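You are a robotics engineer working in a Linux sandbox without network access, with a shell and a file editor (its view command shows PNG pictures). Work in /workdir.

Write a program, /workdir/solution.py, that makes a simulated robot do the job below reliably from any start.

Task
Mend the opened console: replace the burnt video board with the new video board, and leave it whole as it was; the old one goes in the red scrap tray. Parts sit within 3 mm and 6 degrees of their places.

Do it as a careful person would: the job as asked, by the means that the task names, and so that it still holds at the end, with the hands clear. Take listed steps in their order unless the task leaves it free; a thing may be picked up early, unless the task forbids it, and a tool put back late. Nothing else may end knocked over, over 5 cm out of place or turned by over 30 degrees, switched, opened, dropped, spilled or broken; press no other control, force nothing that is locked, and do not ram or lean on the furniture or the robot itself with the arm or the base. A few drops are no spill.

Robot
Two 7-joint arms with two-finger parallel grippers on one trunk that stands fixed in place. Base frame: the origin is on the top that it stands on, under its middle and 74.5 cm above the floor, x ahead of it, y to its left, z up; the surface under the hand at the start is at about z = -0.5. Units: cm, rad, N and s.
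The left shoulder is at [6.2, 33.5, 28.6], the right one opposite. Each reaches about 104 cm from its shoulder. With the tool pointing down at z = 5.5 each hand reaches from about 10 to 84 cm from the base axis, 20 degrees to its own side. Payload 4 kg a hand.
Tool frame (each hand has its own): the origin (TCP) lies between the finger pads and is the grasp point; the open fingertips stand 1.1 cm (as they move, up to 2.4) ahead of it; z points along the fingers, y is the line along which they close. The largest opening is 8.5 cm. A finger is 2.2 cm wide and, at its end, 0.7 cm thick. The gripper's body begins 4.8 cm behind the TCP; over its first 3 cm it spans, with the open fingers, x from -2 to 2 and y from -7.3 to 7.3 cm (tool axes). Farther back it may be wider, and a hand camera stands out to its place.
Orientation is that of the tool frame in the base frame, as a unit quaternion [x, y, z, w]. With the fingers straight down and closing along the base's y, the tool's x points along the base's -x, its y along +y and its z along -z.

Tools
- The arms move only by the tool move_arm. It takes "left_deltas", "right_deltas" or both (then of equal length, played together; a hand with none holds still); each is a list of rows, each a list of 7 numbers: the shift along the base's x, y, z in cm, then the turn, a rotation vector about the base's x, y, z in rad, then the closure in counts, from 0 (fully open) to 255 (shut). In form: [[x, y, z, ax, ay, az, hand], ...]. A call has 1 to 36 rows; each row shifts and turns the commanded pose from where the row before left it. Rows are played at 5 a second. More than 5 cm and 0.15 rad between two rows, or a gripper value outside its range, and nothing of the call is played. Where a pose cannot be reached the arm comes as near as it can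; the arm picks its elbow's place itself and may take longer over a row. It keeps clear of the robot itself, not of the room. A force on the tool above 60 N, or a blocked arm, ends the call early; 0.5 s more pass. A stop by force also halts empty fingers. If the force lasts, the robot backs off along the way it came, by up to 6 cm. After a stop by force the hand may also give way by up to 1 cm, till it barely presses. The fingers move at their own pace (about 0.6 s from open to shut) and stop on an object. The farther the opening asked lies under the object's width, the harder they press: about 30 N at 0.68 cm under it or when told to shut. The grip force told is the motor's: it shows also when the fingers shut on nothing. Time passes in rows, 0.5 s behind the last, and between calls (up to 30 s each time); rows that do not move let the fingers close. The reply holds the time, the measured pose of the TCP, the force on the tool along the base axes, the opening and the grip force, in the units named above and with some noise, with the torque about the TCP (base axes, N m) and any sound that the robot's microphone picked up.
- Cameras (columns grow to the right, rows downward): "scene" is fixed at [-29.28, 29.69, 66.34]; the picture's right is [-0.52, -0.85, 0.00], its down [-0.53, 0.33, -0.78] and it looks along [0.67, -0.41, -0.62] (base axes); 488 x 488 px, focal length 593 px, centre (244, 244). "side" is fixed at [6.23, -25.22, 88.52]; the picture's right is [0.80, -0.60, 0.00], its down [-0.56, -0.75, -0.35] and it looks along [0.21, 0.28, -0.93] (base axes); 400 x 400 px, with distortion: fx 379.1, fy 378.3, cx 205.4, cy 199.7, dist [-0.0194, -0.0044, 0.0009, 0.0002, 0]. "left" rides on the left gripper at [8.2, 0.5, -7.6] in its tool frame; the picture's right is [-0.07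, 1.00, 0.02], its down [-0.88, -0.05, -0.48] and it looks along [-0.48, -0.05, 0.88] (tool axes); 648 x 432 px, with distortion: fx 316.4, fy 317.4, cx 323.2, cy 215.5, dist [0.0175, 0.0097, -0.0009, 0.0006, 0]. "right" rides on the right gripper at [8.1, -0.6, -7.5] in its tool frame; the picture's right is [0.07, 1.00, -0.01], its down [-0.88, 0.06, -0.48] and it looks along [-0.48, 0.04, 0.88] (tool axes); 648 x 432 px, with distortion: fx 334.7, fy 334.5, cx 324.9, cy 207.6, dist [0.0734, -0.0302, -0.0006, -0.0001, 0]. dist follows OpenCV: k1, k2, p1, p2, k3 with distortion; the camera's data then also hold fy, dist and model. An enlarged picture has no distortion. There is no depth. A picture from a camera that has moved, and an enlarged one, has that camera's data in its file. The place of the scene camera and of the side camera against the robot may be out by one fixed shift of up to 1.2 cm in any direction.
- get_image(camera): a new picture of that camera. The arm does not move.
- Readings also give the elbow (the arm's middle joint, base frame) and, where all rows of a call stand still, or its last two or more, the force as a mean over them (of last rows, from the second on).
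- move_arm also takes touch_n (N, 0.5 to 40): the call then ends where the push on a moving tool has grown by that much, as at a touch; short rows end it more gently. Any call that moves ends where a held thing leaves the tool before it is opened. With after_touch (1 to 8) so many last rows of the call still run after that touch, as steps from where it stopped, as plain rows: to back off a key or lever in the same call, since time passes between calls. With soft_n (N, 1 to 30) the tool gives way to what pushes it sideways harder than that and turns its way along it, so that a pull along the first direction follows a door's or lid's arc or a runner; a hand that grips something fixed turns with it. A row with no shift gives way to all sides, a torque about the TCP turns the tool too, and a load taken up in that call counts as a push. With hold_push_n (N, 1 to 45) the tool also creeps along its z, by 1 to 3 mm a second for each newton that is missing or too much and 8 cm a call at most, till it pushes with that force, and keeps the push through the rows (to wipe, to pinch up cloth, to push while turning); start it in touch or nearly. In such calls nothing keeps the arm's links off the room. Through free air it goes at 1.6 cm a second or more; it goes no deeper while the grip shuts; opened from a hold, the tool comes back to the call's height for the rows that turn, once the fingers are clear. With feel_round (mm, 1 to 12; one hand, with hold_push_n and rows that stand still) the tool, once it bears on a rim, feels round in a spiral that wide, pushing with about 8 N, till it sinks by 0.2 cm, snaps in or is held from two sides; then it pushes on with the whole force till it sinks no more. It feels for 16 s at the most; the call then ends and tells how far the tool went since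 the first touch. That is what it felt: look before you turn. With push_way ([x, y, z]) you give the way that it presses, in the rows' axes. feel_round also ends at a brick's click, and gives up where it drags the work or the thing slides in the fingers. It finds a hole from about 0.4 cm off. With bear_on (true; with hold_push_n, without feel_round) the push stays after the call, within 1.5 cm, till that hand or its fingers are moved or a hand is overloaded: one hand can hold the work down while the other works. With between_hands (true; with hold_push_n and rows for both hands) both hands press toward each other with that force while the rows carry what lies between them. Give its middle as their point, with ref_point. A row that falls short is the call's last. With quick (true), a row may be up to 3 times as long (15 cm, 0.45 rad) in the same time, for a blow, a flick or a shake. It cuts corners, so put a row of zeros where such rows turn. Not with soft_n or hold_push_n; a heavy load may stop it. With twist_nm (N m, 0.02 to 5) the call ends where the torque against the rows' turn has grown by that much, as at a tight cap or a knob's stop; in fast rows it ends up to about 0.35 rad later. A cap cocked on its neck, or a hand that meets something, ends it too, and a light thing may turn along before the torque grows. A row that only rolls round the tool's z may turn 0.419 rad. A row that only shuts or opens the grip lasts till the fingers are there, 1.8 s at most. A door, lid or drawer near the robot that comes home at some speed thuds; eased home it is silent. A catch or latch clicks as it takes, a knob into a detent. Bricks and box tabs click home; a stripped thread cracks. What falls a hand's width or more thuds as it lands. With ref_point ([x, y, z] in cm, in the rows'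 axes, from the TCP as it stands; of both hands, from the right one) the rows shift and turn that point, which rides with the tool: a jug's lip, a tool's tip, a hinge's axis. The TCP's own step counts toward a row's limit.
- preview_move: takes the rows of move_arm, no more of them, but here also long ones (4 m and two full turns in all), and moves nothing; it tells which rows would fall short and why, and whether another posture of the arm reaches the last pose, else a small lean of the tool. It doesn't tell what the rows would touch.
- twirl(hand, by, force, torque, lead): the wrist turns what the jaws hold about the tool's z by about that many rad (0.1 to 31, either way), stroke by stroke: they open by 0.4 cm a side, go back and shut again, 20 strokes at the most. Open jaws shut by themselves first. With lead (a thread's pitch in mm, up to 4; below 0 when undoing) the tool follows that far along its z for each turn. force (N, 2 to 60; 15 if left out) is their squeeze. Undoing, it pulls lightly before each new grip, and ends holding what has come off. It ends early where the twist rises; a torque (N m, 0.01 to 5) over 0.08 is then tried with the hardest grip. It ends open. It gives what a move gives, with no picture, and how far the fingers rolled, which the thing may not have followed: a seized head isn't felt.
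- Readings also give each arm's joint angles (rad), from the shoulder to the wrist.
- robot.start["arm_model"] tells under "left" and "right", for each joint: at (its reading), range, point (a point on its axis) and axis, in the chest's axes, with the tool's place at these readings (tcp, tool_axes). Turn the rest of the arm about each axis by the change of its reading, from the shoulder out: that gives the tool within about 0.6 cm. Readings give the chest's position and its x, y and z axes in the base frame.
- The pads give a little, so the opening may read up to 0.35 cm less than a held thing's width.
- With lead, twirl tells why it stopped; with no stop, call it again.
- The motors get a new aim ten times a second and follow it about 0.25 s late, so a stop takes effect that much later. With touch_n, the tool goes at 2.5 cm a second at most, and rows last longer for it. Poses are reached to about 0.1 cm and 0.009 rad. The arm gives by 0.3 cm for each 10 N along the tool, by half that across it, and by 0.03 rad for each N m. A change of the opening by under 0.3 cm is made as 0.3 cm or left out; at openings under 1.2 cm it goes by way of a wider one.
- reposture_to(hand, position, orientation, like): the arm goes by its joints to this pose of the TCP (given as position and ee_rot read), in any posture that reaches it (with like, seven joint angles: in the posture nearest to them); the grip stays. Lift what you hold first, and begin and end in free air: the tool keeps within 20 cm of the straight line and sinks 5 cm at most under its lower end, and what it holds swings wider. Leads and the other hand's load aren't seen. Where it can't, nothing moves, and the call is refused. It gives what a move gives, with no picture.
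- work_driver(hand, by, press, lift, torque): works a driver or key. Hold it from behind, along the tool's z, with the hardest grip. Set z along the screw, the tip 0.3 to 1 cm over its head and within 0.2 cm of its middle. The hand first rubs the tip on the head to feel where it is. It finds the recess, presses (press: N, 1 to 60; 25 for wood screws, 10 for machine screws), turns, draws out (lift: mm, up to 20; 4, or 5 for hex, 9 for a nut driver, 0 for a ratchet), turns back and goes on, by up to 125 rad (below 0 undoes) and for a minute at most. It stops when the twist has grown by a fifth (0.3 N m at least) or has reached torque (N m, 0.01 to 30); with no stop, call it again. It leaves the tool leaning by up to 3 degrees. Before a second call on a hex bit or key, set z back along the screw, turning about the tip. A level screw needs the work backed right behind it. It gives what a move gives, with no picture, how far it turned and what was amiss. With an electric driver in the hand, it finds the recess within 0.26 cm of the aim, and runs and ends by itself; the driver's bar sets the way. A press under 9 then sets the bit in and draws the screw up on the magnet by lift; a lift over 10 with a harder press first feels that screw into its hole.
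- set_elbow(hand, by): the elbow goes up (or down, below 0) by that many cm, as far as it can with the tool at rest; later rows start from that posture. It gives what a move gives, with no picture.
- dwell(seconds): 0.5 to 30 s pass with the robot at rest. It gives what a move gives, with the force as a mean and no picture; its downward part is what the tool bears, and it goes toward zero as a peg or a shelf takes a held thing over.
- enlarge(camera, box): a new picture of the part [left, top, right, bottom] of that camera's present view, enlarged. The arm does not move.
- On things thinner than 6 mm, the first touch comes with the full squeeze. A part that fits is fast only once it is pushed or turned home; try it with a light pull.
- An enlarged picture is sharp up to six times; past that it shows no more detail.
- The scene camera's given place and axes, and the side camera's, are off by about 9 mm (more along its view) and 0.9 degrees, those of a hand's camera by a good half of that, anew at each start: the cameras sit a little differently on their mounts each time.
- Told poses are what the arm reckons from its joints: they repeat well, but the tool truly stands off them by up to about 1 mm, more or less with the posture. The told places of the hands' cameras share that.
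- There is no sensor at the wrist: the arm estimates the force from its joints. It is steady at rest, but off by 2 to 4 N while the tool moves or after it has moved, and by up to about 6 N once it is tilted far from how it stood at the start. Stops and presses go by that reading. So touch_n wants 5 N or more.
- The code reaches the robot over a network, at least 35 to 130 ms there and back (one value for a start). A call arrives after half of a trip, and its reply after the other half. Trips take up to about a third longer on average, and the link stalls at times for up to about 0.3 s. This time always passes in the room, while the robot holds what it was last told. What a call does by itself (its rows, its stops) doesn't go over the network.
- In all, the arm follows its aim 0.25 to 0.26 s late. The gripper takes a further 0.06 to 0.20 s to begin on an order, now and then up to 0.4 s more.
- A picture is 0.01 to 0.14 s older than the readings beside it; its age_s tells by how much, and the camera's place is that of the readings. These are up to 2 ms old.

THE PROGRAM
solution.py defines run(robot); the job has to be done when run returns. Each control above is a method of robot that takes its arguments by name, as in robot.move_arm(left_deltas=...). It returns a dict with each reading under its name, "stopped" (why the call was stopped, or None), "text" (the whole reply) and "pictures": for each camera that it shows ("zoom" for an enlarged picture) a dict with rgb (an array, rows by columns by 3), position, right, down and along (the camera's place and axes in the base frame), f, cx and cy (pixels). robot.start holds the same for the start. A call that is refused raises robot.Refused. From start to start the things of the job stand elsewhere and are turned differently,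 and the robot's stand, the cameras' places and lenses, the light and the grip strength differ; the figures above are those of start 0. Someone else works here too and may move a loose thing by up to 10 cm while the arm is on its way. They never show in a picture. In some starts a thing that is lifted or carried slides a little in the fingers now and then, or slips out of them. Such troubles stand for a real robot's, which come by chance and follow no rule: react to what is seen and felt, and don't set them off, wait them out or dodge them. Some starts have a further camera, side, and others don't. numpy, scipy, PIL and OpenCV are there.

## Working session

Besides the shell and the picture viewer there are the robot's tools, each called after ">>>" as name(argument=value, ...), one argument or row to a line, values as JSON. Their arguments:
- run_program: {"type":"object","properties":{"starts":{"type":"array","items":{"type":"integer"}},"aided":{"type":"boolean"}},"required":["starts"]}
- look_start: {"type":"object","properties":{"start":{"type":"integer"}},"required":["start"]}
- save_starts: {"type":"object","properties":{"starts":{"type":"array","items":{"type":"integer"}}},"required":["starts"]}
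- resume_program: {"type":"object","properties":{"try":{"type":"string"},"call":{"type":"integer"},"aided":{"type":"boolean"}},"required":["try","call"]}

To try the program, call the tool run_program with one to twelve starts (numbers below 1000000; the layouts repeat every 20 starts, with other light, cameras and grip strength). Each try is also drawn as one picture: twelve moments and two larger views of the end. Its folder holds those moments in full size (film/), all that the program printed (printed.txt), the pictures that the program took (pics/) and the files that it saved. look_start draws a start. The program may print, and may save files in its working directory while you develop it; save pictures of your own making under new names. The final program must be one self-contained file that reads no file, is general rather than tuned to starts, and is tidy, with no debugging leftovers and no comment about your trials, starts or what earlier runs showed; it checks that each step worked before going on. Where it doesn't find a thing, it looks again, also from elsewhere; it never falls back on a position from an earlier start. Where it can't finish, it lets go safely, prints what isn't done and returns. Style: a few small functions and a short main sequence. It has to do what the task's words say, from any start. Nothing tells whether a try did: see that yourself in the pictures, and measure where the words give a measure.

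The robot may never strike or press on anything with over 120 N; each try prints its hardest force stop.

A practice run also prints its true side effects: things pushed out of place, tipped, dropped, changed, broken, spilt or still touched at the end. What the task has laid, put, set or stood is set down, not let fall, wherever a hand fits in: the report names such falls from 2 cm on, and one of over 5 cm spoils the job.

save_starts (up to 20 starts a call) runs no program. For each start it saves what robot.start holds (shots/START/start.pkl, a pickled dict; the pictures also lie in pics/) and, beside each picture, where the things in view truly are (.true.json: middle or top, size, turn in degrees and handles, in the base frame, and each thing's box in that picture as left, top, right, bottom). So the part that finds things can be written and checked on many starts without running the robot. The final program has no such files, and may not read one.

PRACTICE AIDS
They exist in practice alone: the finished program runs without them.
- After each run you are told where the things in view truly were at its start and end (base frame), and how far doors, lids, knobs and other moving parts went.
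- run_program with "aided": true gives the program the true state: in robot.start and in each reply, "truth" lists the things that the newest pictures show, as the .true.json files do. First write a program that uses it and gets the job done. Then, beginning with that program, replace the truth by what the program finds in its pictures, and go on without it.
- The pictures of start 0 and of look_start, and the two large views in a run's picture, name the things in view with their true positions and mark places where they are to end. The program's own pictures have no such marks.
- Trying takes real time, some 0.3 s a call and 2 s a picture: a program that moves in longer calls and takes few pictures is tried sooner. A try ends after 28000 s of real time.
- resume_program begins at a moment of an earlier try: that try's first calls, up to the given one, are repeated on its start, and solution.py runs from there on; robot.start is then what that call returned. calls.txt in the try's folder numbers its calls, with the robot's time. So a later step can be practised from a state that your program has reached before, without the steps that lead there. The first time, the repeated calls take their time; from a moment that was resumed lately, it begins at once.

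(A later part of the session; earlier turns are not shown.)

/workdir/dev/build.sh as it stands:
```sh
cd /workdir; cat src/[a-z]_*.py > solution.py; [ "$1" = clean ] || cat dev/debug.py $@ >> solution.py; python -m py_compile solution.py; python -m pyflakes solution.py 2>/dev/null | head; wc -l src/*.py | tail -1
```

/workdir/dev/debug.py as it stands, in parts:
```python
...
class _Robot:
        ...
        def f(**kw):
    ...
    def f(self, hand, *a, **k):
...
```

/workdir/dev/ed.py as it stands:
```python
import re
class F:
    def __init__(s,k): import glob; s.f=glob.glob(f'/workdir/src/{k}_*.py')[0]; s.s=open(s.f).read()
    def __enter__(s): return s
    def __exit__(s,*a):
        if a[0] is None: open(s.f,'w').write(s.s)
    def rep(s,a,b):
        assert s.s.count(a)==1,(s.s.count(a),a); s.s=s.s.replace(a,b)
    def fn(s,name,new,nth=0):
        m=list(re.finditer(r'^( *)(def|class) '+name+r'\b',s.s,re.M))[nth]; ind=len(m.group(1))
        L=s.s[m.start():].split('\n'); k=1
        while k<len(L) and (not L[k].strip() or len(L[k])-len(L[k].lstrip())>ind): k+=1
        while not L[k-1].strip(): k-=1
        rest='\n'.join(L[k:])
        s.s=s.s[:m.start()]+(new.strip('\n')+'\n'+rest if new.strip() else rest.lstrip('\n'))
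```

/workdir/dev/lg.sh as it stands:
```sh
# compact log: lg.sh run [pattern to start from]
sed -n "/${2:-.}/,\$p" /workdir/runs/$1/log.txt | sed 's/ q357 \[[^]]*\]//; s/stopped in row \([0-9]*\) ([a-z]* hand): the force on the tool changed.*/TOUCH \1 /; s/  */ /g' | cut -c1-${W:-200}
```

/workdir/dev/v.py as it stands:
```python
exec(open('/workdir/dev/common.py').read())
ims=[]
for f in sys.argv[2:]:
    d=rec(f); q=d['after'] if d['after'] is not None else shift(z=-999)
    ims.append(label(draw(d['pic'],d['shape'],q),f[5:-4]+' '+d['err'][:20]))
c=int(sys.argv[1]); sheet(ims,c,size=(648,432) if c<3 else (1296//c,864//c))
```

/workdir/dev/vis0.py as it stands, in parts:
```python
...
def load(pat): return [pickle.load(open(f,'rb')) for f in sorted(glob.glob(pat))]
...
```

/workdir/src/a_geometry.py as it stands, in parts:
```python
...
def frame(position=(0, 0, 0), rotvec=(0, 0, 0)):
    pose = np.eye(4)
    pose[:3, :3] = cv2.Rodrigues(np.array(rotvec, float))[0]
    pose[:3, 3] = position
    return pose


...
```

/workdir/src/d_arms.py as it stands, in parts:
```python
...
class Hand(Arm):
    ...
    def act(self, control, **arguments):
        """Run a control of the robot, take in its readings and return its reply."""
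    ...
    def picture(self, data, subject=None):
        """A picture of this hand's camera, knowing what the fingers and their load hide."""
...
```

>>> run_program(
  starts=[11,18,2,3,7,8,9,10,12,13],
  aided=true,
)

```text
start 11: the program crashed; ended at 18 s after 12 calls; force stops 0; side effects: none; picture: runs/016_start11/film.png
truly, at the start (base frame, cm): new video board middle [35.3, 1.8, 2.2], turned -54.0 degrees; steel shield can middle [47.5, 8.3, 3.5], turned -164.0 degrees; red scrap tray top [73.6, 10.2, 1.1], turned -165.0 degrees; video board leaflet middle [57.2, -20.3, 13.1], turned -165.0 degrees; opened console middle [54.3, 4.0, 3.2], turned -164.0 degrees; teal job board middle [50.3, 6.1, 0.6], turned -165.0 degrees; red scrap tray middle [73.6, 10.2, 1.9], turned 15.0 degrees
truly, at the end (base frame, cm): new video board middle [35.3, 1.8, 2.2], turned -54.0 degrees; steel shield can middle [47.5, 8.3, 3.5], turned -164.0 degrees; red scrap tray top [73.6, 10.2, 1.1], turned -165.0 degrees; opened console middle [54.3, 4.0, 3.2], turned -164.0 degrees; teal job board middle [50.3, 6.1, 0.6], turned -165.0 degrees; video board leaflet middle [57.2, -20.3, 13.1], turned -165.0 degrees; red scrap tray middle [73.6, 10.2, 1.9], turned 15.0 degrees
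Traceback (most recent call last):
  File "solution.py", line 1331, in run
    t = _tm.time(); _g(_Robot(robot)); print('calls', _S['n'], 'real %.0f s' % (_tm.time() - t), 'cpu %.0f' % _tm.process_time())
                    ~~^^^^^^^^^^^^^^^
  File "solution.py", line 1257, in run
    while steps and attempt(bench, steps[0][1]):
                    ~~~~~~~^^^^^^^^^^^^^^^^^^^^
  File "solution.py", line 1243, in attempt
    step(bench)
    ~~~~^^^^^^^
  File "solution.py", line 972, in survey
    hand = find(bench, bench.console)
  File "solution.py", line 1319, in f
    try: return g(*a, **k)
                ~^^^^^^^^^
  File "solution.py", line 945, in find
    thing.spot(hand, ground, lambda points: bench.may_lie(thing, points))
    ~~~~~~~~~~^^^^^^^^^^^^^^^^^^^^^^^^^^^^^^^^^^^^^^^^^^^^^^^^^^^^^^^^^^^
  File "solution.py", line 1293, in f
    try: return g(self, hand, *a, **k)
                ~^^^^^^^^^^^^^^^^^^^^^
  File "solution.py", line 484, in spot
    picture = hand.zoom(self, ground, self.shape.radius + SEARCH)
  File "solution.py", line 810, in zoom
    reply = self.act(self.robot.enlarge, camera=self.side, box=box)
  File "solution.py", line 708, in act
    hand.note(reply)
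    ~~~~~~~~~^^^^^^^
  File "solution.py", line 687, in note
    rotvec = Rotation.from_quat(reply[self.side + "_ee_rot"]).as_rotvec()
                                ~~~~~^^^^^^^^^^^^^^^^^^^^^^^
KeyError: 'left_ee_rot'

start 18: the program crashed; ended at 9 s after 7 calls; force stops 0; side effects: none; picture: runs/016_start18/film.png
truly, at the start (base frame, cm): new video board middle [34.9, 0.6, 1.3], turned 9.0 degrees; steel shield can middle [41.3, 16.5, 3.4], turned -152.0 degrees; red scrap tray top [66.6, 25.1, 1.0], turned 102.0 degrees; video board leaflet middle [59.4, -9.9, 13.1], turned -147.0 degrees; teal job board middle [43.0, 12.0, 0.6], turned -146.0 degrees; opened console middle [48.4, 13.7, 3.1], turned -152.0 degrees; red scrap tray middle [66.6, 25.1, 1.9], turned -78.0 degrees
truly, at the end (base frame, cm): new video board middle [34.9, 0.6, 1.3], turned 9.0 degrees; steel shield can middle [41.3, 16.5, 3.4], turned -152.0 degrees; red scrap tray top [66.6, 25.1, 1.0], turned 102.0 degrees; opened console middle [48.4, 13.7, 3.1], turned -152.0 degrees; teal job board middle [43.0, 12.0, 0.6], turned -146.0 degrees; red scrap tray middle [66.6, 25.1, 1.9], turned -78.0 degrees; video board leaflet middle [59.4, -9.9, 13.1], turned -147.0 degrees
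Traceback (most recent call last):
  File "solution.py", line 1331, in run
    t = _tm.time(); _g(_Robot(robot)); print('calls', _S['n'], 'real %.0f s' % (_tm.time() - t), 'cpu %.0f' % _tm.process_time())
                    ~~^^^^^^^^^^^^^^^
  File "solution.py", line 1257, in run
    while steps and attempt(bench, steps[0][1]):
                    ~~~~~~~^^^^^^^^^^^^^^^^^^^^
  File "solution.py", line 1243, in attempt
    step(bench)
    ~~~~^^^^^^^
  File "solution.py", line 972, in survey
    hand = find(bench, bench.console)
  File "solution.py", line 1319, in f
    try: return g(*a, **k)
                ~^^^^^^^^^
  File "solution.py", line 945, in find
    thing.spot(hand, ground, lambda points: bench.may_lie(thing, points))
    ~~~~~~~~~~^^^^^^^^^^^^^^^^^^^^^^^^^^^^^^^^^^^^^^^^^^^^^^^^^^^^^^^^^^^
  File "solution.py", line 1293, in f
    try: return g(self, hand, *a, **k)
                ~^^^^^^^^^^^^^^^^^^^^^
  File "solution.py", line 484, in spot
    picture = hand.zoom(self, ground, self.shape.radius + SEARCH)
  File "solution.py", line 810, in zoom
    reply = self.act(self.robot.enlarge, camera=self.side, box=box)
  File "solution.py", line 708, in act
    hand.note(reply)
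    ~~~~~~~~~^^^^^^^
  File "solution.py", line 687, in note
    rotvec = Rotation.from_quat(reply[self.side + "_ee_rot"]).as_rotvec()
                                ~~~~~^^^^^^^^^^^^^^^^^^^^^^^
KeyError: 'left_ee_rot'

start 2: the program crashed; ended at 9 s after 7 calls; force stops 0; side effects: none; picture: runs/016_start2/film.png
truly, at the start (base frame, cm): new video board middle [37.4, -20.5, 0.9], turned -120.0 degrees; steel shield can middle [31.4, -6.5, 2.5], turned -88.0 degrees; red scrap tray top [38.2, 20.7, 0.2], turned -97.0 degrees; red scrap tray middle [38.2, 20.7, 1.1], turned 83.0 degrees; opened console middle [37.1, -1.3, 2.2], turned -88.0 degrees; video board leaflet middle [62.2, -4.5, 12.3], turned -92.0 degrees; teal job board middle [34.3, -2.4, -0.2], turned -92.0 degrees
truly, at the end (base frame, cm): new video board middle [37.4, -20.5, 0.9], turned -120.0 degrees; steel shield can middle [31.4, -6.5, 2.5], turned -88.0 degrees; red scrap tray top [38.2, 20.7, 0.2], turned -97.0 degrees; opened console middle [37.1, -1.3, 2.2], turned -88.0 degrees; teal job board middle [34.3, -2.4, -0.2], turned -92.0 degrees; red scrap tray middle [38.2, 20.7, 1.1], turned 83.0 degrees; video board leaflet middle [62.2, -4.5, 12.3], turned -92.0 degrees
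Traceback (most recent call last):
  File "solution.py", line 1331, in run
    t = _tm.time(); _g(_Robot(robot)); print('calls', _S['n'], 'real %.0f s' % (_tm.time() - t), 'cpu %.0f' % _tm.process_time())
                    ~~^^^^^^^^^^^^^^^
  File "solution.py", line 1257, in run
    while steps and attempt(bench, steps[0][1]):
                    ~~~~~~~^^^^^^^^^^^^^^^^^^^^
  File "solution.py", line 1243, in attempt
    step(bench)
    ~~~~^^^^^^^
  File "solution.py", line 972, in survey
    hand = find(bench, bench.console)
  File "solution.py", line 1319, in f
    try: return g(*a, **k)
                ~^^^^^^^^^
  File "solution.py", line 945, in find
    thing.spot(hand, ground, lambda points: bench.may_lie(thing, points))
    ~~~~~~~~~~^^^^^^^^^^^^^^^^^^^^^^^^^^^^^^^^^^^^^^^^^^^^^^^^^^^^^^^^^^^
  File "solution.py", line 1293, in f
    try: return g(self, hand, *a, **k)
                ~^^^^^^^^^^^^^^^^^^^^^
  File "solution.py", line 484, in spot
    picture = hand.zoom(self, ground, self.shape.radius + SEARCH)
  File "solution.py", line 810, in zoom
    reply = self.act(self.robot.enlarge, camera=self.side, box=box)
  File "solution.py", line 708, in act
    hand.note(reply)
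    ~~~~~~~~~^^^^^^^
  File "solution.py", line 687, in note
    rotvec = Rotation.from_quat(reply[self.side + "_ee_rot"]).as_rotvec()
                                ~~~~~^^^^^^^^^^^^^^^^^^^^^^^
KeyError: 'right_ee_rot'

start 3: the program crashed; ended at 9 s after 8 calls; force stops 0; side effects: none; picture: runs/016_start3/film.png
truly, at the start (base frame, cm): new video board middle [38.8, -16.0, 0.8], turned 86.0 degrees; steel shield can middle [31.9, -3.8, 2.9], turned -93.0 degrees; red scrap tray top [42.7, 24.2, 0.5], turned 74.0 degrees; video board leaflet middle [64.2, -7.2, 12.6], turned -99.0 degrees; red scrap tray middle [42.7, 24.2, 1.3], turned -106.0 degrees; opened console middle [38.1, 1.0, 2.6], turned -93.0 degrees; teal job board middle [37.3, -2.8, 0.1], turned -99.0 degrees
truly, at the end (base frame, cm): new video board middle [38.8, -16.0, 0.8], turned 86.0 degrees; steel shield can middle [31.9, -3.8, 2.9], turned -93.0 degrees; red scrap tray top [42.7, 24.2, 0.5], turned 74.0 degrees; opened console middle [38.1, 1.0, 2.6], turned -93.0 degrees; teal job board middle [37.3, -2.8, 0.1], turned -99.0 degrees; video board leaflet middle [64.2, -7.2, 12.6], turned -99.0 degrees; red scrap tray middle [42.7, 24.2, 1.3], turned -106.0 degrees
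Traceback (most recent call last):
  File "solution.py", line 1331, in run
    t = _tm.time(); _g(_Robot(robot)); print('calls', _S['n'], 'real %.0f s' % (_tm.time() - t), 'cpu %.0f' % _tm.process_time())
                    ~~^^^^^^^^^^^^^^^
  File "solution.py", line 1257, in run
    while steps and attempt(bench, steps[0][1]):
                    ~~~~~~~^^^^^^^^^^^^^^^^^^^^
  File "solution.py", line 1243, in attempt
    step(bench)
    ~~~~^^^^^^^
  File "solution.py", line 972, in survey
    hand = find(bench, bench.console)
  File "solution.py", line 1319, in f
    try: return g(*a, **k)
                ~^^^^^^^^^
  File "solution.py", line 945, in find
    thing.spot(hand, ground, lambda points: bench.may_lie(thing, points))
    ~~~~~~~~~~^^^^^^^^^^^^^^^^^^^^^^^^^^^^^^^^^^^^^^^^^^^^^^^^^^^^^^^^^^^
  File "solution.py", line 1293, in f
    try: return g(self, hand, *a, **k)
                ~^^^^^^^^^^^^^^^^^^^^^
  File "solution.py", line 484, in spot
    picture = hand.zoom(self, ground, self.shape.radius + SEARCH)
  File "solution.py", line 810, in zoom
    reply = self.act(self.robot.enlarge, camera=self.side, box=box)
  File "solution.py", line 708, in act
    hand.note(reply)
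    ~~~~~~~~~^^^^^^^
  File "solution.py", line 687, in note
    rotvec = Rotation.from_quat(reply[self.side + "_ee_rot"]).as_rotvec()
                                ~~~~~^^^^^^^^^^^^^^^^^^^^^^^
KeyError: 'left_ee_rot'

start 7: the program crashed; ended at 11 s after 8 calls; force stops 0; side effects: none; picture: runs/016_start7/film.png
truly, at the start (base frame, cm): new video board middle [44.0, -17.8, 1.3], turned -16.0 degrees; steel shield can middle [32.9, -5.8, 3.4], turned -94.0 degrees; red scrap tray top [42.0, 19.4, 0.9], turned -108.0 degrees; red scrap tray middle [42.0, 19.4, 1.7], turned 72.0 degrees; opened console middle [39.3, -1.0, 3.1], turned -94.0 degrees; video board leaflet middle [64.8, -6.0, 13.0], turned -95.0 degrees; teal job board middle [37.2, -3.6, 0.5], turned -94.0 degrees
truly, at the end (base frame, cm): new video board middle [44.0, -17.8, 1.3], turned -16.0 degrees; steel shield can middle [32.9, -5.8, 3.4], turned -94.0 degrees; red scrap tray top [42.0, 19.4, 0.9], turned -108.0 degrees; opened console middle [39.3, -1.0, 3.1], turned -94.0 degrees; teal job board middle [37.2, -3.6, 0.5], turned -94.0 degrees; red scrap tray middle [42.0, 19.4, 1.7], turned 72.0 degrees; video board leaflet middle [64.8, -6.0, 13.0], turned -95.0 degrees
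Traceback (most recent call last):
  File "solution.py", line 1331, in run
    t = _tm.time(); _g(_Robot(robot)); print('calls', _S['n'], 'real %.0f s' % (_tm.time() - t), 'cpu %.0f' % _tm.process_time())
                    ~~^^^^^^^^^^^^^^^
  File "solution.py", line 1257, in run
    while steps and attempt(bench, steps[0][1]):
                    ~~~~~~~^^^^^^^^^^^^^^^^^^^^
  File "solution.py", line 1243, in attempt
    step(bench)
    ~~~~^^^^^^^
  File "solution.py", line 972, in survey
    hand = find(bench, bench.console)
  File "solution.py", line 1319, in f
    try: return g(*a, **k)
                ~^^^^^^^^^
  File "solution.py", line 945, in find
    thing.spot(hand, ground, lambda points: bench.may_lie(thing, points))
    ~~~~~~~~~~^^^^^^^^^^^^^^^^^^^^^^^^^^^^^^^^^^^^^^^^^^^^^^^^^^^^^^^^^^^
  File "solution.py", line 1293, in f
    try: return g(self, hand, *a, **k)
                ~^^^^^^^^^^^^^^^^^^^^^
  File "solution.py", line 484, in spot
    picture = hand.zoom(self, ground, self.shape.radius + SEARCH)
  File "solution.py", line 810, in zoom
    reply = self.act(self.robot.enlarge, camera=self.side, box=box)
  File "solution.py", line 708, in act
    hand.note(reply)
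    ~~~~~~~~~^^^^^^^
  File "solution.py", line 687, in note
    rotvec = Rotation.from_quat(reply[self.side + "_ee_rot"]).as_rotvec()
                                ~~~~~^^^^^^^^^^^^^^^^^^^^^^^
KeyError: 'right_ee_rot'

start 8: the program crashed; ended at 17 s after 12 calls; force stops 0; side effects: none; picture: runs/016_start8/film.png
truly, at the start (base frame, cm): new video board middle [44.0, -24.7, 1.2], turned -39.0 degrees; steel shield can middle [32.4, -9.2, 3.1], turned -101.0 degrees; red scrap tray top [37.8, 17.0, 0.9], turned 73.0 degrees; red scrap tray middle [37.8, 17.0, 1.7], turned -107.0 degrees; opened console middle [38.6, -5.6, 2.8], turned -101.0 degrees; video board leaflet middle [64.6, -5.4, 13.0], turned -87.0 degrees; teal job board middle [37.4, -7.0, 0.5], turned -87.0 degrees
truly, at the end (base frame, cm): new video board middle [44.0, -24.7, 1.2], turned -39.0 degrees; steel shield can middle [32.4, -9.2, 3.1], turned -101.0 degrees; red scrap tray top [37.8, 17.0, 0.9], turned 73.0 degrees; opened console middle [38.6, -5.6, 2.8], turned -101.0 degrees; teal job board middle [37.4, -7.0, 0.5], turned -87.0 degrees; red scrap tray middle [37.8, 17.0, 1.7], turned -107.0 degrees; video board leaflet middle [64.6, -5.4, 13.0], turned -87.0 degrees
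Traceback (most recent call last):
  File "solution.py", line 1331, in run
    t = _tm.time(); _g(_Robot(robot)); print('calls', _S['n'], 'real %.0f s' % (_tm.time() - t), 'cpu %.0f' % _tm.process_time())
                    ~~^^^^^^^^^^^^^^^
  File "solution.py", line 1257, in run
    while steps and attempt(bench, steps[0][1]):
                    ~~~~~~~^^^^^^^^^^^^^^^^^^^^
  File "solution.py", line 1243, in attempt
    step(bench)
    ~~~~^^^^^^^
  File "solution.py", line 972, in survey
    hand = find(bench, bench.console)
  File "solution.py", line 1319, in f
    try: return g(*a, **k)
                ~^^^^^^^^^
  File "solution.py", line 945, in find
    thing.spot(hand, ground, lambda points: bench.may_lie(thing, points))
    ~~~~~~~~~~^^^^^^^^^^^^^^^^^^^^^^^^^^^^^^^^^^^^^^^^^^^^^^^^^^^^^^^^^^^
  File "solution.py", line 1293, in f
    try: return g(self, hand, *a, **k)
                ~^^^^^^^^^^^^^^^^^^^^^
  File "solution.py", line 484, in spot
    picture = hand.zoom(self, ground, self.shape.radius + SEARCH)
  File "solution.py", line 810, in zoom
    reply = self.act(self.robot.enlarge, camera=self.side, box=box)
  File "solution.py", line 708, in act
    hand.note(reply)
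    ~~~~~~~~~^^^^^^^
  File "solution.py", line 687, in note
    rotvec = Rotation.from_quat(reply[self.side + "_ee_rot"]).as_rotvec()
                                ~~~~~^^^^^^^^^^^^^^^^^^^^^^^
KeyError: 'right_ee_rot'

start 9: the program crashed; ended at 12 s after 7 calls; force stops 0; side effects: none; picture: runs/016_start9/film.png
truly, at the start (base frame, cm): new video board middle [41.1, -23.7, 0.9], turned 121.0 degrees; steel shield can middle [25.9, -9.1, 3.0], turned -74.0 degrees; red scrap tray top [25.5, 19.8, 0.5], turned 39.0 degrees; video board leaflet middle [57.3, -0.2, 12.6], turned -80.0 degrees; opened console middle [30.2, -2.5, 2.7], turned -74.0 degrees; red scrap tray middle [25.5, 19.8, 1.4], turned -141.0 degrees; teal job board middle [30.5, -5.0, 0.1], turned -80.0 degrees
truly, at the end (base frame, cm): new video board middle [41.1, -23.7, 0.9], turned 121.0 degrees; steel shield can middle [25.9, -9.1, 3.0], turned -74.0 degrees; red scrap tray top [25.5, 19.8, 0.5], turned 39.0 degrees; opened console middle [30.2, -2.5, 2.7], turned -74.0 degrees; teal job board middle [30.5, -5.0, 0.1], turned -80.0 degrees; red scrap tray middle [25.5, 19.8, 1.4], turned -141.0 degrees; video board leaflet middle [57.3, -0.2, 12.6], turned -80.0 degrees
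Traceback (most recent call last):
  File "solution.py", line 1331, in run
    t = _tm.time(); _g(_Robot(robot)); print('calls', _S['n'], 'real %.0f s' % (_tm.time() - t), 'cpu %.0f' % _tm.process_time())
                    ~~^^^^^^^^^^^^^^^
  File "solution.py", line 1257, in run
    while steps and attempt(bench, steps[0][1]):
                    ~~~~~~~^^^^^^^^^^^^^^^^^^^^
  File "solution.py", line 1243, in attempt
    step(bench)
    ~~~~^^^^^^^
  File "solution.py", line 972, in survey
    hand = find(bench, bench.console)
  File "solution.py", line 1319, in f
    try: return g(*a, **k)
                ~^^^^^^^^^
  File "solution.py", line 945, in find
    thing.spot(hand, ground, lambda points: bench.may_lie(thing, points))
    ~~~~~~~~~~^^^^^^^^^^^^^^^^^^^^^^^^^^^^^^^^^^^^^^^^^^^^^^^^^^^^^^^^^^^
  File "solution.py", line 1293, in f
    try: return g(self, hand, *a, **k)
                ~^^^^^^^^^^^^^^^^^^^^^
  File "solution.py", line 484, in spot
    picture = hand.zoom(self, ground, self.shape.radius + SEARCH)
  File "solution.py", line 810, in zoom
    reply = self.act(self.robot.enlarge, camera=self.side, box=box)
  File "solution.py", line 708, in act
    hand.note(reply)
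    ~~~~~~~~~^^^^^^^
  File "solution.py", line 687, in note
    rotvec = Rotation.from_quat(reply[self.side + "_ee_rot"]).as_rotvec()
                                ~~~~~^^^^^^^^^^^^^^^^^^^^^^^
KeyError: 'right_ee_rot'

start 10: the program crashed; ended at 8 s after 6 calls; force stops 0; side effects: none; picture: runs/016_start10/film.png
truly, at the start (base frame, cm): new video board middle [45.0, -9.5, 1.4], turned -89.0 degrees; steel shield can middle [33.4, -1.4, 3.4], turned -75.0 degrees; red scrap tray top [34.3, 26.9, 1.0], turned -100.0 degrees; red scrap tray middle [34.3, 26.9, 1.8], turned 80.0 degrees; video board leaflet middle [62.1, 5.9, 13.1], turned -82.0 degrees; opened console middle [37.6, 4.9, 3.1], turned -75.0 degrees; teal job board middle [35.1, 2.0, 0.7], turned -82.0 degrees
truly, at the end (base frame, cm): new video board middle [45.0, -9.5, 1.4], turned -89.0 degrees; steel shield can middle [33.4, -1.4, 3.4], turned -75.0 degrees; red scrap tray top [34.3, 26.9, 1.0], turned -100.0 degrees; opened console middle [37.6, 4.9, 3.1], turned -75.0 degrees; teal job board middle [35.1, 2.0, 0.7], turned -82.0 degrees; red scrap tray middle [34.3, 26.9, 1.8], turned 80.0 degrees; video board leaflet middle [62.1, 5.9, 13.1], turned -82.0 degrees
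Traceback (most recent call last):
  File "solution.py", line 1331, in run
    t = _tm.time(); _g(_Robot(robot)); print('calls', _S['n'], 'real %.0f s' % (_tm.time() - t), 'cpu %.0f' % _tm.process_time())
                    ~~^^^^^^^^^^^^^^^
  File "solution.py", line 1257, in run
    while steps and attempt(bench, steps[0][1]):
                    ~~~~~~~^^^^^^^^^^^^^^^^^^^^
  File "solution.py", line 1243, in attempt
    step(bench)
    ~~~~^^^^^^^
  File "solution.py", line 972, in survey
    hand = find(bench, bench.console)
  File "solution.py", line 1319, in f
    try: return g(*a, **k)
                ~^^^^^^^^^
  File "solution.py", line 945, in find
    thing.spot(hand, ground, lambda points: bench.may_lie(thing, points))
    ~~~~~~~~~~^^^^^^^^^^^^^^^^^^^^^^^^^^^^^^^^^^^^^^^^^^^^^^^^^^^^^^^^^^^
  File "solution.py", line 1293, in f
    try: return g(self, hand, *a, **k)
                ~^^^^^^^^^^^^^^^^^^^^^
  File "solution.py", line 484, in spot
    picture = hand.zoom(self, ground, self.shape.radius + SEARCH)
  File "solution.py", line 810, in zoom
    reply = self.act(self.robot.enlarge, camera=self.side, box=box)
  File "solution.py", line 708, in act
    hand.note(reply)
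    ~~~~~~~~~^^^^^^^
  File "solution.py", line 687, in note
    rotvec = Rotation.from_quat(reply[self.side + "_ee_rot"]).as_rotvec()
                                ~~~~~^^^^^^^^^^^^^^^^^^^^^^^
KeyError: 'left_ee_rot'

start 12: the program crashed; ended at 13 s after 9 calls; force stops 0; side effects: none; picture: runs/016_start12/film.png
truly, at the start (base frame, cm): new video board middle [40.4, -25.2, 1.3], turned -83.0 degrees; steel shield can middle [28.6, -8.2, 3.5], turned -79.0 degrees; red scrap tray top [30.6, 19.3, 1.0], turned -68.0 degrees; video board leaflet middle [59.2, 0.0, 13.0], turned -79.0 degrees; red scrap tray middle [30.6, 19.3, 1.8], turned 112.0 degrees; opened console middle [33.7, -1.8, 3.2], turned -79.0 degrees; teal job board middle [32.4, -5.0, 0.5], turned -79.0 degrees
truly, at the end (base frame, cm): new video board middle [40.4, -25.2, 1.3], turned -83.0 degrees; steel shield can middle [28.6, -8.2, 3.5], turned -79.0 degrees; red scrap tray top [30.6, 19.3, 1.0], turned -68.0 degrees; opened console middle [33.7, -1.8, 3.2], turned -79.0 degrees; teal job board middle [32.4, -5.0, 0.5], turned -79.0 degrees; red scrap tray middle [30.6, 19.3, 1.8], turned 112.0 degrees; video board leaflet middle [59.2, 0.0, 13.0], turned -79.0 degrees
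Traceback (most recent call last):
  File "solution.py", line 1331, in run
    t = _tm.time(); _g(_Robot(robot)); print('calls', _S['n'], 'real %.0f s' % (_tm.time() - t), 'cpu %.0f' % _tm.process_time())
                    ~~^^^^^^^^^^^^^^^
  File "solution.py", line 1257, in run
    while steps and attempt(bench, steps[0][1]):
                    ~~~~~~~^^^^^^^^^^^^^^^^^^^^
  File "solution.py", line 1243, in attempt
    step(bench)
    ~~~~^^^^^^^
  File "solution.py", line 972, in survey
    hand = find(bench, bench.console)
  File "solution.py", line 1319, in f
    try: return g(*a, **k)
                ~^^^^^^^^^
  File "solution.py", line 945, in find
    thing.spot(hand, ground, lambda points: bench.may_lie(thing, points))
    ~~~~~~~~~~^^^^^^^^^^^^^^^^^^^^^^^^^^^^^^^^^^^^^^^^^^^^^^^^^^^^^^^^^^^
  File "solution.py", line 1293, in f
    try: return g(self, hand, *a, **k)
                ~^^^^^^^^^^^^^^^^^^^^^
  File "solution.py", line 484, in spot
    picture = hand.zoom(self, ground, self.shape.radius + SEARCH)
  File "solution.py", line 810, in zoom
    reply = self.act(self.robot.enlarge, camera=self.side, box=box)
  File "solution.py", line 708, in act
    hand.note(reply)
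    ~~~~~~~~~^^^^^^^
  File "solution.py", line 687, in note
    rotvec = Rotation.from_quat(reply[self.side + "_ee_rot"]).as_rotvec()
                                ~~~~~^^^^^^^^^^^^^^^^^^^^^^^
KeyError: 'right_ee_rot'

start 13: the program crashed; ended at 12 s after 9 calls; force stops 0; side effects: none; picture: runs/016_start13/film.png
truly, at the start (base frame, cm): new video board middle [37.8, -21.4, 0.8], turned 125.0 degrees; steel shield can middle [29.1, -9.0, 2.9], turned -88.0 degrees; red scrap tray top [32.3, 17.1, 0.5], turned -163.0 degrees; video board leaflet middle [58.9, -7.3, 12.6], turned -89.0 degrees; opened console middle [34.8, -3.8, 2.6], turned -88.0 degrees; red scrap tray middle [32.3, 17.1, 1.3], turned 17.0 degrees; teal job board middle [31.6, -8.0, 0.1], turned -89.0 degrees
truly, at the end (base frame, cm): new video board middle [37.8, -21.4, 0.8], turned 125.0 degrees; steel shield can middle [29.1, -9.0, 2.9], turned -88.0 degrees; red scrap tray top [32.3, 17.1, 0.5], turned -163.0 degrees; opened console middle [34.8, -3.8, 2.6], turned -88.0 degrees; teal job board middle [31.6, -8.0, 0.1], turned -89.0 degrees; red scrap tray middle [32.3, 17.1, 1.3], turned 17.0 degrees; video board leaflet middle [58.9, -7.3, 12.6], turned -89.0 degrees
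Traceback (most recent call last):
  File "solution.py", line 1331, in run
    t = _tm.time(); _g(_Robot(robot)); print('calls', _S['n'], 'real %.0f s' % (_tm.time() - t), 'cpu %.0f' % _tm.process_time())
                    ~~^^^^^^^^^^^^^^^
  File "solution.py", line 1257, in run
    while steps and attempt(bench, steps[0][1]):
                    ~~~~~~~^^^^^^^^^^^^^^^^^^^^
  File "solution.py", line 1243, in attempt
    step(bench)
    ~~~~^^^^^^^
  File "solution.py", line 972, in survey
    hand = find(bench, bench.console)
  File "solution.py", line 1319, in f
    try: return g(*a, **k)
                ~^^^^^^^^^
  File "solution.py", line 945, in find
    thing.spot(hand, ground, lambda points: bench.may_lie(thing, points))
    ~~~~~~~~~~^^^^^^^^^^^^^^^^^^^^^^^^^^^^^^^^^^^^^^^^^^^^^^^^^^^^^^^^^^^
  File "solution.py", line 1293, in f
    try: return g(self, hand, *a, **k)
                ~^^^^^^^^^^^^^^^^^^^^^
  File "solution.py", line 484, in spot
    picture = hand.zoom(self, ground, self.shape.radius + SEARCH)
  File "solution.py", line 810, in zoom
    reply = self.act(self.robot.enlarge, camera=self.side, box=box)
  File "solution.py", line 708, in act
    hand.note(reply)
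    ~~~~~~~~~^^^^^^^
  File "solution.py", line 687, in note
    rotvec = Rotation.from_quat(reply[self.side + "_ee_rot"]).as_rotvec()
                                ~~~~~^^^^^^^^^^^^^^^^^^^^^^^
KeyError: 'right_ee_rot'
```

```bash
cd /workdir && python - <<'E'
import sys,re; sys.path.insert(0,'/workdir/dev')
from ed import F
with F('d') as f:
    f.rep('''self.act(self.robot.get_image, camera=self.side)["pictures"]''','''self.robot.get_image(camera=self.side)["pictures"]''')
    f.rep('self.act(self.robot.enlarge, camera=self.side, box=box)','self.robot.enlarge(camera=self.side, box=box)')
    f.rep('''        self.pose = frame(reply[self.side + "_position"], rotvec)
''','''        self.note_pose(frame(reply[self.side + "_position"], rotvec))
''')
    f.rep('''        if self.load:
            self.load.pose = self.pose @ inv(self.grip)
''','''
    def note_pose(self, pose):
        self.pose = pose
        if self.load:
            self.load.pose = pose @ inv(self.grip)
''')
    f.rep('''        picture.pose = picture.pose @ self.camera_error
''','''        self.note_pose(picture.pose @ inv(self.camera.pose))
        picture.pose = picture.pose @ self.camera_error
''')
    f.rep('''take in its readings and return its reply."""''','''take in its readings and tell whether it was stopped."""''')
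    f.rep('''        return reply

''','''        return bool(reply["stopped"])

''')
    f.rep('''        reply = self.act(self.robot.move_arm, **{self.side + "_deltas": rows}, **options)
        return bool(reply["stopped"])
''','''        return self.act(self.robot.move_arm, **{self.side + "_deltas": rows}, **options)
''')
E
sh dev/build.sh; rm -rf runs/016*
```

```text
 1264 total
```

>>> run_program(
  starts=[11],
  aided=true,
)

```text
start 11: the program ran to its end; ended at 470 s after 340 calls; force stops 0; side effects: none; picture: runs/017_start11/film.png
truly, at the start (base frame, cm): new video board middle [35.3, 1.8, 2.2], turned -54.0 degrees; steel shield can middle [47.5, 8.3, 3.5], turned -164.0 degrees; red scrap tray top [73.6, 10.2, 1.1], turned -165.0 degrees; video board leaflet middle [57.2, -20.3, 13.1], turned -165.0 degrees; opened console middle [54.3, 4.0, 3.2], turned -164.0 degrees; teal job board middle [50.3, 6.1, 0.6], turned -165.0 degrees; red scrap tray middle [73.6, 10.2, 1.9], turned 15.0 degrees
truly, at the end (base frame, cm): new video board middle [47.6, 8.4, 3.5], turned -164.0 degrees; steel shield can middle [47.6, 8.4, 3.5], turned -164.0 degrees; burnt video board middle [73.6, 10.6, 1.8], turned -154.0 degrees; red scrap tray top [73.6, 10.2, 1.1], turned -165.0 degrees; teal job board middle [50.4, 6.1, 0.6], turned -165.0 degrees; opened console middle [54.4, 4.0, 3.2], turned -164.0 degrees; red scrap tray middle [73.6, 10.2, 1.9], turned 15.0 degrees; video board leaflet middle [57.2, -20.3, 13.1], turned -165.0 degrees
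The console is mended.
calls 340 real 641 s cpu 20
```

```bash
cd /workdir; W=170 sh dev/lg.sh 017_start11 | grep -v " repo \|choose" | awk '!/move/ || /TOUCH|heard|stopped/' | head -150
```

```text
 0 0.0 > find console
 1 0.0 match green reach 42 0.70 [48.00 8.30 1.70] y-160.0 t0.0
 12 17.9 match green reach 5.0 0.68 [48.71 6.87 1.70] y-160.0 t0.0
 12 17.9 SPOT console None => [48.71 6.87 1.70] y-160.0 t0.0 [] TRUE d [ 1.13 -0.97 -0.75] y -164.0 t 0
 13 17.9 > calibrate left
 33 42.9 CAMERA [ 0.55 0.17 -0.09] [47.53 8.30 2.43] y-163.7 t0.0 1.0561 {'name': 'steel shield can', 'centre': [47.5, 8.3, 3.5], 'size': [5.7, 4.4, 2.2], 'yaw': -164.0, 
 33 42.9 > calibrate right
 64 82.5 CAMERA [-0.02 -0.07 0.51] [47.49 8.35 2.41] y-163.4 t0.0 1.0560 {'name': 'steel shield can', 'centre': [47.5, 8.3, 3.5], 'size': [5.7, 4.4, 2.2], 'yaw': -164.0, 
 64 82.5 > take_off_can
 64 82.5 > free_place left
 76 97.9 > pick_up shield can
 76 97.9 > take_hold left shield can
 81 109.6 MEASURE shield can [47.49 8.35 2.41] y-163.4 t0.0 => [47.52 8.33 2.44] y-163.7 t0.1 [] TRUE d [0.02 0.03 0.05] y -164.0 t 0
 84 114.7 > pull_out left
 84 114.7 > bracing_poses right
 94 134.9 move r [ 0. 0. -1.8] -> [44.98, 2.55, 5.0] F [-2.0, 0.4, 3.2] w 0.0 TOUCH 9 
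 98 141.9 move l [ 0.06 -0.03 0.3 ] -> [47.54, 8.29, 6.34] F [0.0, -0.2, -0.5] w 5.72 heard: pop
105 152.0 MEASURE shield can [47.51 8.32 4.31] y-164.0 t0.2 => [47.51 8.35 4.28] y-163.8 t0.2 [] TRUE d [ 0. 0.05 -0.02] y -164.0 t 0
105 152.0 > carry left
108 155.2 > set_down left
109 160.7 move l [ 0. 0. -5.3] -> [45.69, 15.26, 3.62] F [-1.6, -1.4, 0.5] w 5.72 TOUCH 25 
111 163.7 > scrap_burnt_board
111 163.7 > find scrap tray
112 163.7 match red reach 42 0.00 [12.38 17.34 0.61] y-180.0 t0.0
113 163.7 match red reach 42 1.10 [74.12 11.39 0.61] y-160.0 t0.0
121 174.8 match red reach 5.0 1.39 [73.79 10.07 0.61] y-170.0 t0.0
121 174.8 SPOT scrap tray None => [73.79 10.07 0.61] y-170.0 t0.0 [] TRUE d [ 0.19 -0.13 -0.09] y 15.0 t 0
121 174.8 > pick_up burnt board
121 174.8 > take_hold left burnt board
129 185.0 MEASURE burnt board [47.52 8.33 2.76] y-163.7 t0.0 => [47.53 8.37 2.83] y-163.8 t0.0 [0.82] TRUE d [ 0.03 -0.03 0.04] y -164.0 t 0
132 190.1 > pull_out left
132 190.1 > bracing_poses right
139 202.7 move r [ 0. 0. -1.8] -> [45.06, 2.4, 5.01] F [-1.7, 2.2, 2.9] w 0.0 TOUCH 10 
143 209.8 move l [ 0.05 -0.04 0.3 ] -> [47.81, 7.72, 6.63] F [-0.5, 0.3, 0.9] w 3.35 heard: pop
150 220.3 match charred reach 1.5 0.68 [47.44 8.56 5.10] y-163.9 t17.1
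150 220.3 MEASURE burnt board [47.64 8.40 4.62] y-163.9 t0.3 => [47.65 8.35 4.64] y-163.9 t0.3 [0.61 0.66 0.7 0.42 0.52 0.42 0.43 0.37 0.43 0.51 0.5 0.39 0.34] TRUE d [ 0
150 220.3 > carry left
156 227.9 match red reach 5.0 0.79 [73.46 10.07 0.61] y-170.0 t0.0
156 227.9 SPOT scrap tray [73.79 10.07 0.61] y-170.0 t0.0 => [73.46 10.07 0.61] y-170.0 t0.0 [] TRUE d [-0.14 -0.13 -0.09] y 15.0 t 0
156 227.9 > set_down left
157 233.1 move l [ 0. 0. -5.13] -> [73.7, 10.11, 4.3] F [-0.7, 0.3, 1.8] w 3.35 TOUCH 22 
159 236.2 > find scrap tray
165 243.4 match red reach 5.0 1.03 [73.79 10.07 0.61] y-160.0 t0.0
165 243.4 SPOT scrap tray [73.46 10.07 0.61] y-170.0 t0.0 => [73.79 10.07 0.61] y-160.0 t0.0 [] TRUE d [ 0.19 -0.13 -0.09] y 15.0 t 0
165 243.4 > find burnt board
170 248.9 match charred reach 5.0 0.62 [74.15 9.59 0.61] y-150.0 t0.0
170 248.9 SPOT burnt board [73.69 10.63 1.36] y-153.5 t5.6 => [74.15 9.59 0.61] y-150.0 t0.0 [] TRUE d [ 0.55 -1.01 -0.48] y -154.0 t 0
171 248.9 match charred reach 1.5 0.67 [73.78 10.30 1.08] y-150.0 t17.2
171 248.9 match charred reach 1.5 0.34 [73.92 10.03 1.08] y30.0 t17.2
171 248.9 MEASURE burnt board [74.15 9.59 0.61] y-150.0 t0.0 => the burnt board is not where it was expected [0.39 0.39 0.4 0.4 0.41 0.4 0.42 0.29 0.22 0.28 0.31 0.34 0.3
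171 248.9 SPOT burnt board [73.69 10.63 1.36] y-153.5 t5.6 => the burnt board is not where it was expected [0.39 0.39 0.4 0.4 0.41 0.4 0.42 0.29 0.22 0.28 0.31 0.34 0.35 
172 248.9 match charred reach 42 0.51 [86.62 9.02 0.61] y-100.0 t0.0
173 248.9 match charred reach 42 0.37 [40.90 9.41 0.61] y-160.0 t0.0
180 260.1 match charred reach 5.0 0.01 [45.82 13.80 2.51] y150.0 t0.0
180 260.1 SPOT burnt board [73.69 10.63 1.36] y-153.5 t5.6 => the burnt board is not where it was expected [] TRUE d [0.02 0.05 0.26] y -154.0 t 0
180 260.1 SPOT burnt board [73.69 10.63 1.36] y-153.5 t5.6 => the burnt board is not where it was expected [] TRUE d [0.02 0.05 0.26] y -154.0 t 0
181 260.1 match charred reach 42 0.25 [35.45 0.51 0.61] y-180.0 t0.0
182 260.1 match charred reach 42 0.35 [64.82 27.93 0.61] y20.0 t0.0
188 274.5 match charred reach 5.0 0.25 [67.88 29.00 0.61] y10.0 t0.0
188 274.5 SPOT burnt board [73.69 10.63 1.36] y-153.5 t5.6 => [67.88 29.00 0.61] y10.0 t0.0 [] TRUE d [-5.72 18.4 -0.48] y -154.0 t 0
189 274.5 match charred reach 1.5 0.03 [66.43 30.99 2.05] y0.3 t36.9
189 274.5 match charred reach 1.5 0.04 [69.27 29.46 1.08] y-160.3 t17.2
189 274.5 MEASURE burnt board [67.88 29.00 0.61] y10.0 t0.0 => the burnt board is not where it was expected [0.15 0.15 0.26 0. 0. 0. 0. 0. 0. 0. 0. 0. 0. 0.21 0.21 0.2 0.
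189 274.5 SPOT burnt board [73.69 10.63 1.36] y-153.5 t5.6 => the burnt board is not where it was expected [0.15 0.15 0.26 0. 0. 0. 0. 0. 0. 0. 0. 0. 0. 0.21 0.21 0.2 0.2
196 283.1 match charred reach 5.0 0.50 [73.67 10.66 0.61] y-150.0 t0.0
196 283.1 SPOT burnt board [73.69 10.63 1.36] y-153.5 t5.6 => [73.67 10.66 0.61] y-150.0 t0.0 [] TRUE d [ 0.07 0.06 -0.48] y -154.0 t 0
197 283.1 MEASURE burnt board [73.67 10.66 0.61] y-150.0 t0.0 => [73.71 10.53 1.13] y-154.0 t0.0 [0.9] TRUE d [ 0.11 -0.07 0.04] y -154.0 t 0
198 283.1 SPOT burnt board [73.69 10.63 1.36] y-153.5 t5.6 => [73.71 10.53 1.13] y-154.0 t0.0 [0.9] TRUE d [ 0.11 -0.07 0.04] y -154.0 t 0
198 283.1 > fit new board
198 283.1 > pick_up new board
198 283.1 > find new board
199 283.1 match glossy blue reach 42 1.04 [71.07 27.14 0.61] y-140.0 t0.0
205 291.3 match glossy blue reach 5.0 0.23 [67.35 28.47 0.61] y-170.0 t0.0
205 291.3 SPOT new board None => [67.35 28.47 0.61] y-170.0 t0.0 [] TRUE d [32.05 26.67 -0.88] y -54.0 t 0
206 291.3 match glossy blue reach 1.5 0.62 [68.81 28.76 1.64] y-170.0 t22.2
206 291.3 match glossy blue reach 1.5 0.65 [68.81 28.63 1.64] y10.0 t22.2
206 291.3 MEASURE new board [67.35 28.47 0.61] y-170.0 t0.0 => the new board is not where it was expected [0.07 0.03 0.03 0.13 0.12 0.08 0.1 0.01 0.08 0.09 0.08 0.21 0.21
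206 291.3 SPOT new board None => the new board is not where it was expected [0.07 0.03 0.03 0.13 0.12 0.08 0.1 0.01 0.08 0.09 0.08 0.21 0.21 0.14 0.14 0.22 0.23 0.15 0.15
207 291.3 match glossy blue reach 42 0.73 [22.69 14.91 0.61] y-180.0 t0.0
217 306.0 match glossy blue reach 5.0 0.23 [26.28 17.70 0.61] y-180.0 t0.0
217 306.0 SPOT new board None => [26.28 17.70 0.61] y-180.0 t0.0 [] TRUE d [-9.02 15.9 -0.88] y -54.0 t 0
218 306.0 match glossy blue reach 1.5 0.55 [27.71 18.71 1.64] y-180.0 t22.2
218 306.0 match glossy blue reach 1.5 0.58 [27.58 18.71 1.64] y0.0 t22.2
218 306.0 MEASURE new board [26.28 17.70 0.61] y-180.0 t0.0 => the new board is not where it was expected [0.03 0.03 0.03 0.19 0.19 0.01 0.01 0.1 0.06 0.19 0.19 0.2 0.21 
218 306.0 SPOT new board None => the new board is not where it was expected [0.03 0.03 0.03 0.19 0.19 0.01 0.01 0.1 0.06 0.19 0.19 0.2 0.21 0.27 0.27 0.01 0.03 0.27 0.27 
219 306.0 match glossy blue reach 42 0.67 [38.41 20.76 0.61] y-160.0 t0.0
225 313.6 match glossy blue reach 5.0 0.20 [43.46 22.35 0.61] y-160.0 t0.0
225 313.6 SPOT new board None => the new board is not where it was expected []
225 313.6 SPOT new board None => the new board is not where it was expected []
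226 313.6 match glossy blue reach 42 0.43 [36.15 -14.33 0.61] y20.0 t0.0
232 323.0 match glossy blue reach 5.0 0.44 [34.95 -13.66 0.61] y10.0 t0.0
232 323.0 SPOT new board None => [34.95 -13.66 0.61] y10.0 t0.0 [] TRUE d [ -0.35 -15.46 -0.88] y -54.0 t 0
233 323.0 match glossy blue reach 1.5 0.67 [34.20 -14.58 1.64] y19.7 t22.2
233 323.0 match glossy blue reach 1.5 0.67 [36.40 -14.86 2.05] y-179.7 t36.9
233 323.0 MEASURE new board [34.95 -13.66 0.61] y10.0 t0.0 => the new board is not where it was expected [0.21 0.18 0.18 0.19 0.2 0.12 0.13 0.22 0.18 0.13 0.12 0.11 0.1 0
233 323.0 SPOT new board None => the new board is not where it was expected [0.21 0.18 0.18 0.19 0.2 0.12 0.13 0.22 0.18 0.13 0.12 0.11 0.1 0.13 0.17 0.15 0.15 0.19 0.14 
238 329.2 match glossy blue reach 5.0 0.78 [51.43 5.34 2.51] y40.0 t0.0
238 329.2 SPOT new board None => [51.43 5.34 2.51] y40.0 t0.0 [] TRUE d [16.13 3.54 1.02] y -54.0 t 0
239 329.2 match glossy blue reach 1.5 0.84 [51.57 4.81 3.54] y40.0 t22.2
239 329.2 match glossy blue reach 1.5 0.79 [51.90 4.95 3.96] y-149.7 t36.9
239 329.2 MEASURE new board [51.43 5.34 2.51] y40.0 t0.0 => the new board is not where it was expected [0.08 0.09 0.09 0.1 0.12 0.13 0.14 0.1 0.1 0.11 0.18 0.14 0.17 0.14
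239 329.2 SPOT new board None => the new board is not where it was expected [0.08 0.09 0.09 0.1 0.12 0.13 0.14 0.1 0.1 0.11 0.18 0.14 0.17 0.14 0.19 0.11 0.12 0.14 0.14 0
240 329.2 match glossy blue reach 42 0.68 [34.68 1.75 0.61] y-40.0 t0.0
253 348.8 match glossy blue reach 5.0 0.70 [35.48 2.29 0.61] y-50.0 t0.0
253 348.8 SPOT new board None => [35.48 2.29 0.61] y-50.0 t0.0 [] TRUE d [ 0.18 0.49 -0.88] y -54.0 t 0
254 348.8 MEASURE new board [35.48 2.29 0.61] y-50.0 t0.0 => [35.35 1.67 1.49] y-53.9 t0.0 [0.3 0.84] TRUE d [ 0.05 -0.13 -0.01] y -54.0 t 0
255 348.8 SPOT new board None => [35.35 1.67 1.49] y-53.9 t0.0 [0.3 0.84] TRUE d [ 0.05 -0.13 -0.01] y -54.0 t 0
255 348.8 > take_hold left new board
261 357.4 MEASURE new board [35.35 1.67 1.49] y-53.9 t0.0 => [35.33 1.70 1.47] y-54.0 t0.0 [0.94] TRUE d [ 0.03 -0.1 -0.02] y -54.0 t 0
266 364.3 MEASURE new board [35.38 1.65 3.10] y-53.6 t0.2 => [35.36 1.67 3.10] y-53.7 t0.3 [0.83] TRUE d [-0.04 -0.03 0. ] y -54.0 t 0
266 364.3 > enter_seat left
266 364.3 > line_up left
266 364.3 > carry left
271 379.7 MEASURE socket [47.53 8.37 2.51] y-163.8 t0.0 => [47.57 8.36 2.34] y-163.8 t0.0 [1.]
272 379.7 match glossy blue reach 1.5 1.01 [48.21 6.18 5.12] y-163.7 t0.1
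272 379.7 MEASURE new board [48.21 6.18 5.12] y-163.7 t0.1 => [48.21 6.20 5.14] y-163.7 t0.1 [0.7 0.7 0.77 0.77 0.79 0.73 0.46 0.44 0.5 0.64 0.3 0.37 0.37] TRUE d [ 0.02 
275 383.1 match glossy blue reach 1.5 1.03 [47.59 8.37 3.60] y-163.7 t0.2
275 383.1 MEASURE new board [47.59 8.38 3.60] y-163.8 t0.2 => [47.59 8.38 3.62] y-163.7 t0.2 [0.74 0.74 0.81 0.81 0.81 0.72 0.41 0.42 0.45 0.49 0.46 0.37 0.35] TRUE d [-0
276 386.5 move l [-0.01 -0.03 -1.46] -> [47.78, 7.73, 5.82] F [-1.0, -0.4, 2.2] w 3.35 TOUCH 11 
277 386.5 match glossy blue reach 1.5 1.02 [47.57 8.40 2.97] y-163.7 t0.1
277 386.5 MEASURE new board [47.60 8.41 2.93] y-163.8 t0.2 => [47.57 8.40 2.97] y-163.7 t0.1 [0.71 0.71 0.75 0.75 0.76 0.75 0.47 0.47 0.47 0.45 0.44 0.33 0.35] TRUE d [-0
284 397.9 move l [-0.08 0.05 -0.3 ] -> [47.73, 7.75, 5.56] F [-4.2, 2.5, 31.8] w 3.35 heard: snap
288 403.2 MEASURE new board [47.57 8.41 2.67] y-163.8 t0.7 => [47.57 8.41 2.83] y-163.8 t0.7 [0.87] TRUE d [-0.04 0.01 0.03] y -164.0 t 0
288 403.2 > fit shield can
288 403.2 > pick_up shield can
288 403.2 > find shield can
294 409.4 SPOT shield can [45.70 15.29 0.61] y-163.3 t0.2 => [45.71 15.25 0.62] y-163.3 t0.1 [] TRUE d [ 0.01 -0.05 0.03] y -163.0 t 0
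294 409.4 > take_hold left shield can
300 415.3 MEASURE shield can [45.71 15.25 0.62] y-163.3 t0.1 => [45.72 15.25 0.62] y-163.3 t0.1 [] TRUE d [ 0.02 -0.05 0.03] y -163.0 t 0
305 421.9 MEASURE shield can [45.68 15.25 2.22] y-163.3 t0.2 => [45.65 15.27 2.24] y-163.4 t0.1 [] TRUE d [ 0.05 -0.03 0.05] y -163.0 t 0
305 421.9 > enter_seat left
305 421.9 > line_up left
305 421.9 > carry left
309 426.3 MEASURE new board [47.57 8.41 2.83] y-163.8 t0.7 => [47.56 8.39 2.83] y-163.8 t0.7 [0.86] TRUE d [-0.04 -0. 0.04] y -164.0 t 0
310 426.3 MEASURE shield can [48.20 6.16 4.88] y-163.9 t0.4 => [48.18 6.16 4.88] y-163.9 t0.4 [] TRUE d [-0.01 -0.05 -0.01] y -164.0 t 0
313 429.3 MEASURE shield can [47.58 8.32 3.51] y-163.8 t0.1 => [47.57 8.31 3.52] y-163.8 t0.1 [] TRUE d [-0.03 0.01 0.03] y -164.0 t 0
314 433.1 move l [-0.01 0.08 -1.5 ] -> [47.6, 8.28, 5.51] F [-0.8, -0.1, 2.4] w 5.68 TOUCH 15 
315 433.1 MEASURE shield can [47.58 8.35 2.53] y-163.8 t0.1 => [47.58 8.36 2.54] y-163.8 t0.1 [] TRUE d [-0.01 -0.04 -0.05] y -164.0 t 0
325 447.4 MEASURE shield can [47.61 8.30 2.16] y-163.8 t0.2 => [47.60 8.37 2.55] y-164.0 t0.1 [] TRUE d [-0. -0.03 -0.04] y -164.0 t 0
325 447.4 > press_on_top left shield can
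328 452.6 move l [ 0. 0. -1.4] -> [47.58, 8.26, 7.15] F [-0.7, -0.5, 1.2] w 0.0 TOUCH 8 
334 461.9 move l [-0.09 0.04 -0.3 ] -> [47.55, 8.31, 6.98] F [-5.6, 2.5, 29.5] w 0.0 heard: snap
338 467.3 MEASURE shield can [47.60 8.37 2.55] y-164.0 t0.1 => [47.60 8.37 2.44] y-164.0 t0.2 [] TRUE d [-0.01 -0.03 0.05] y -164.0 t 0
338 467.3 > empty_hands
```

```bash
cd /workdir && python dev/v.py 2 runs/017_start11/{150_m,170_s,171_m,254_m}*.pkl
```

```text
(no output)
```

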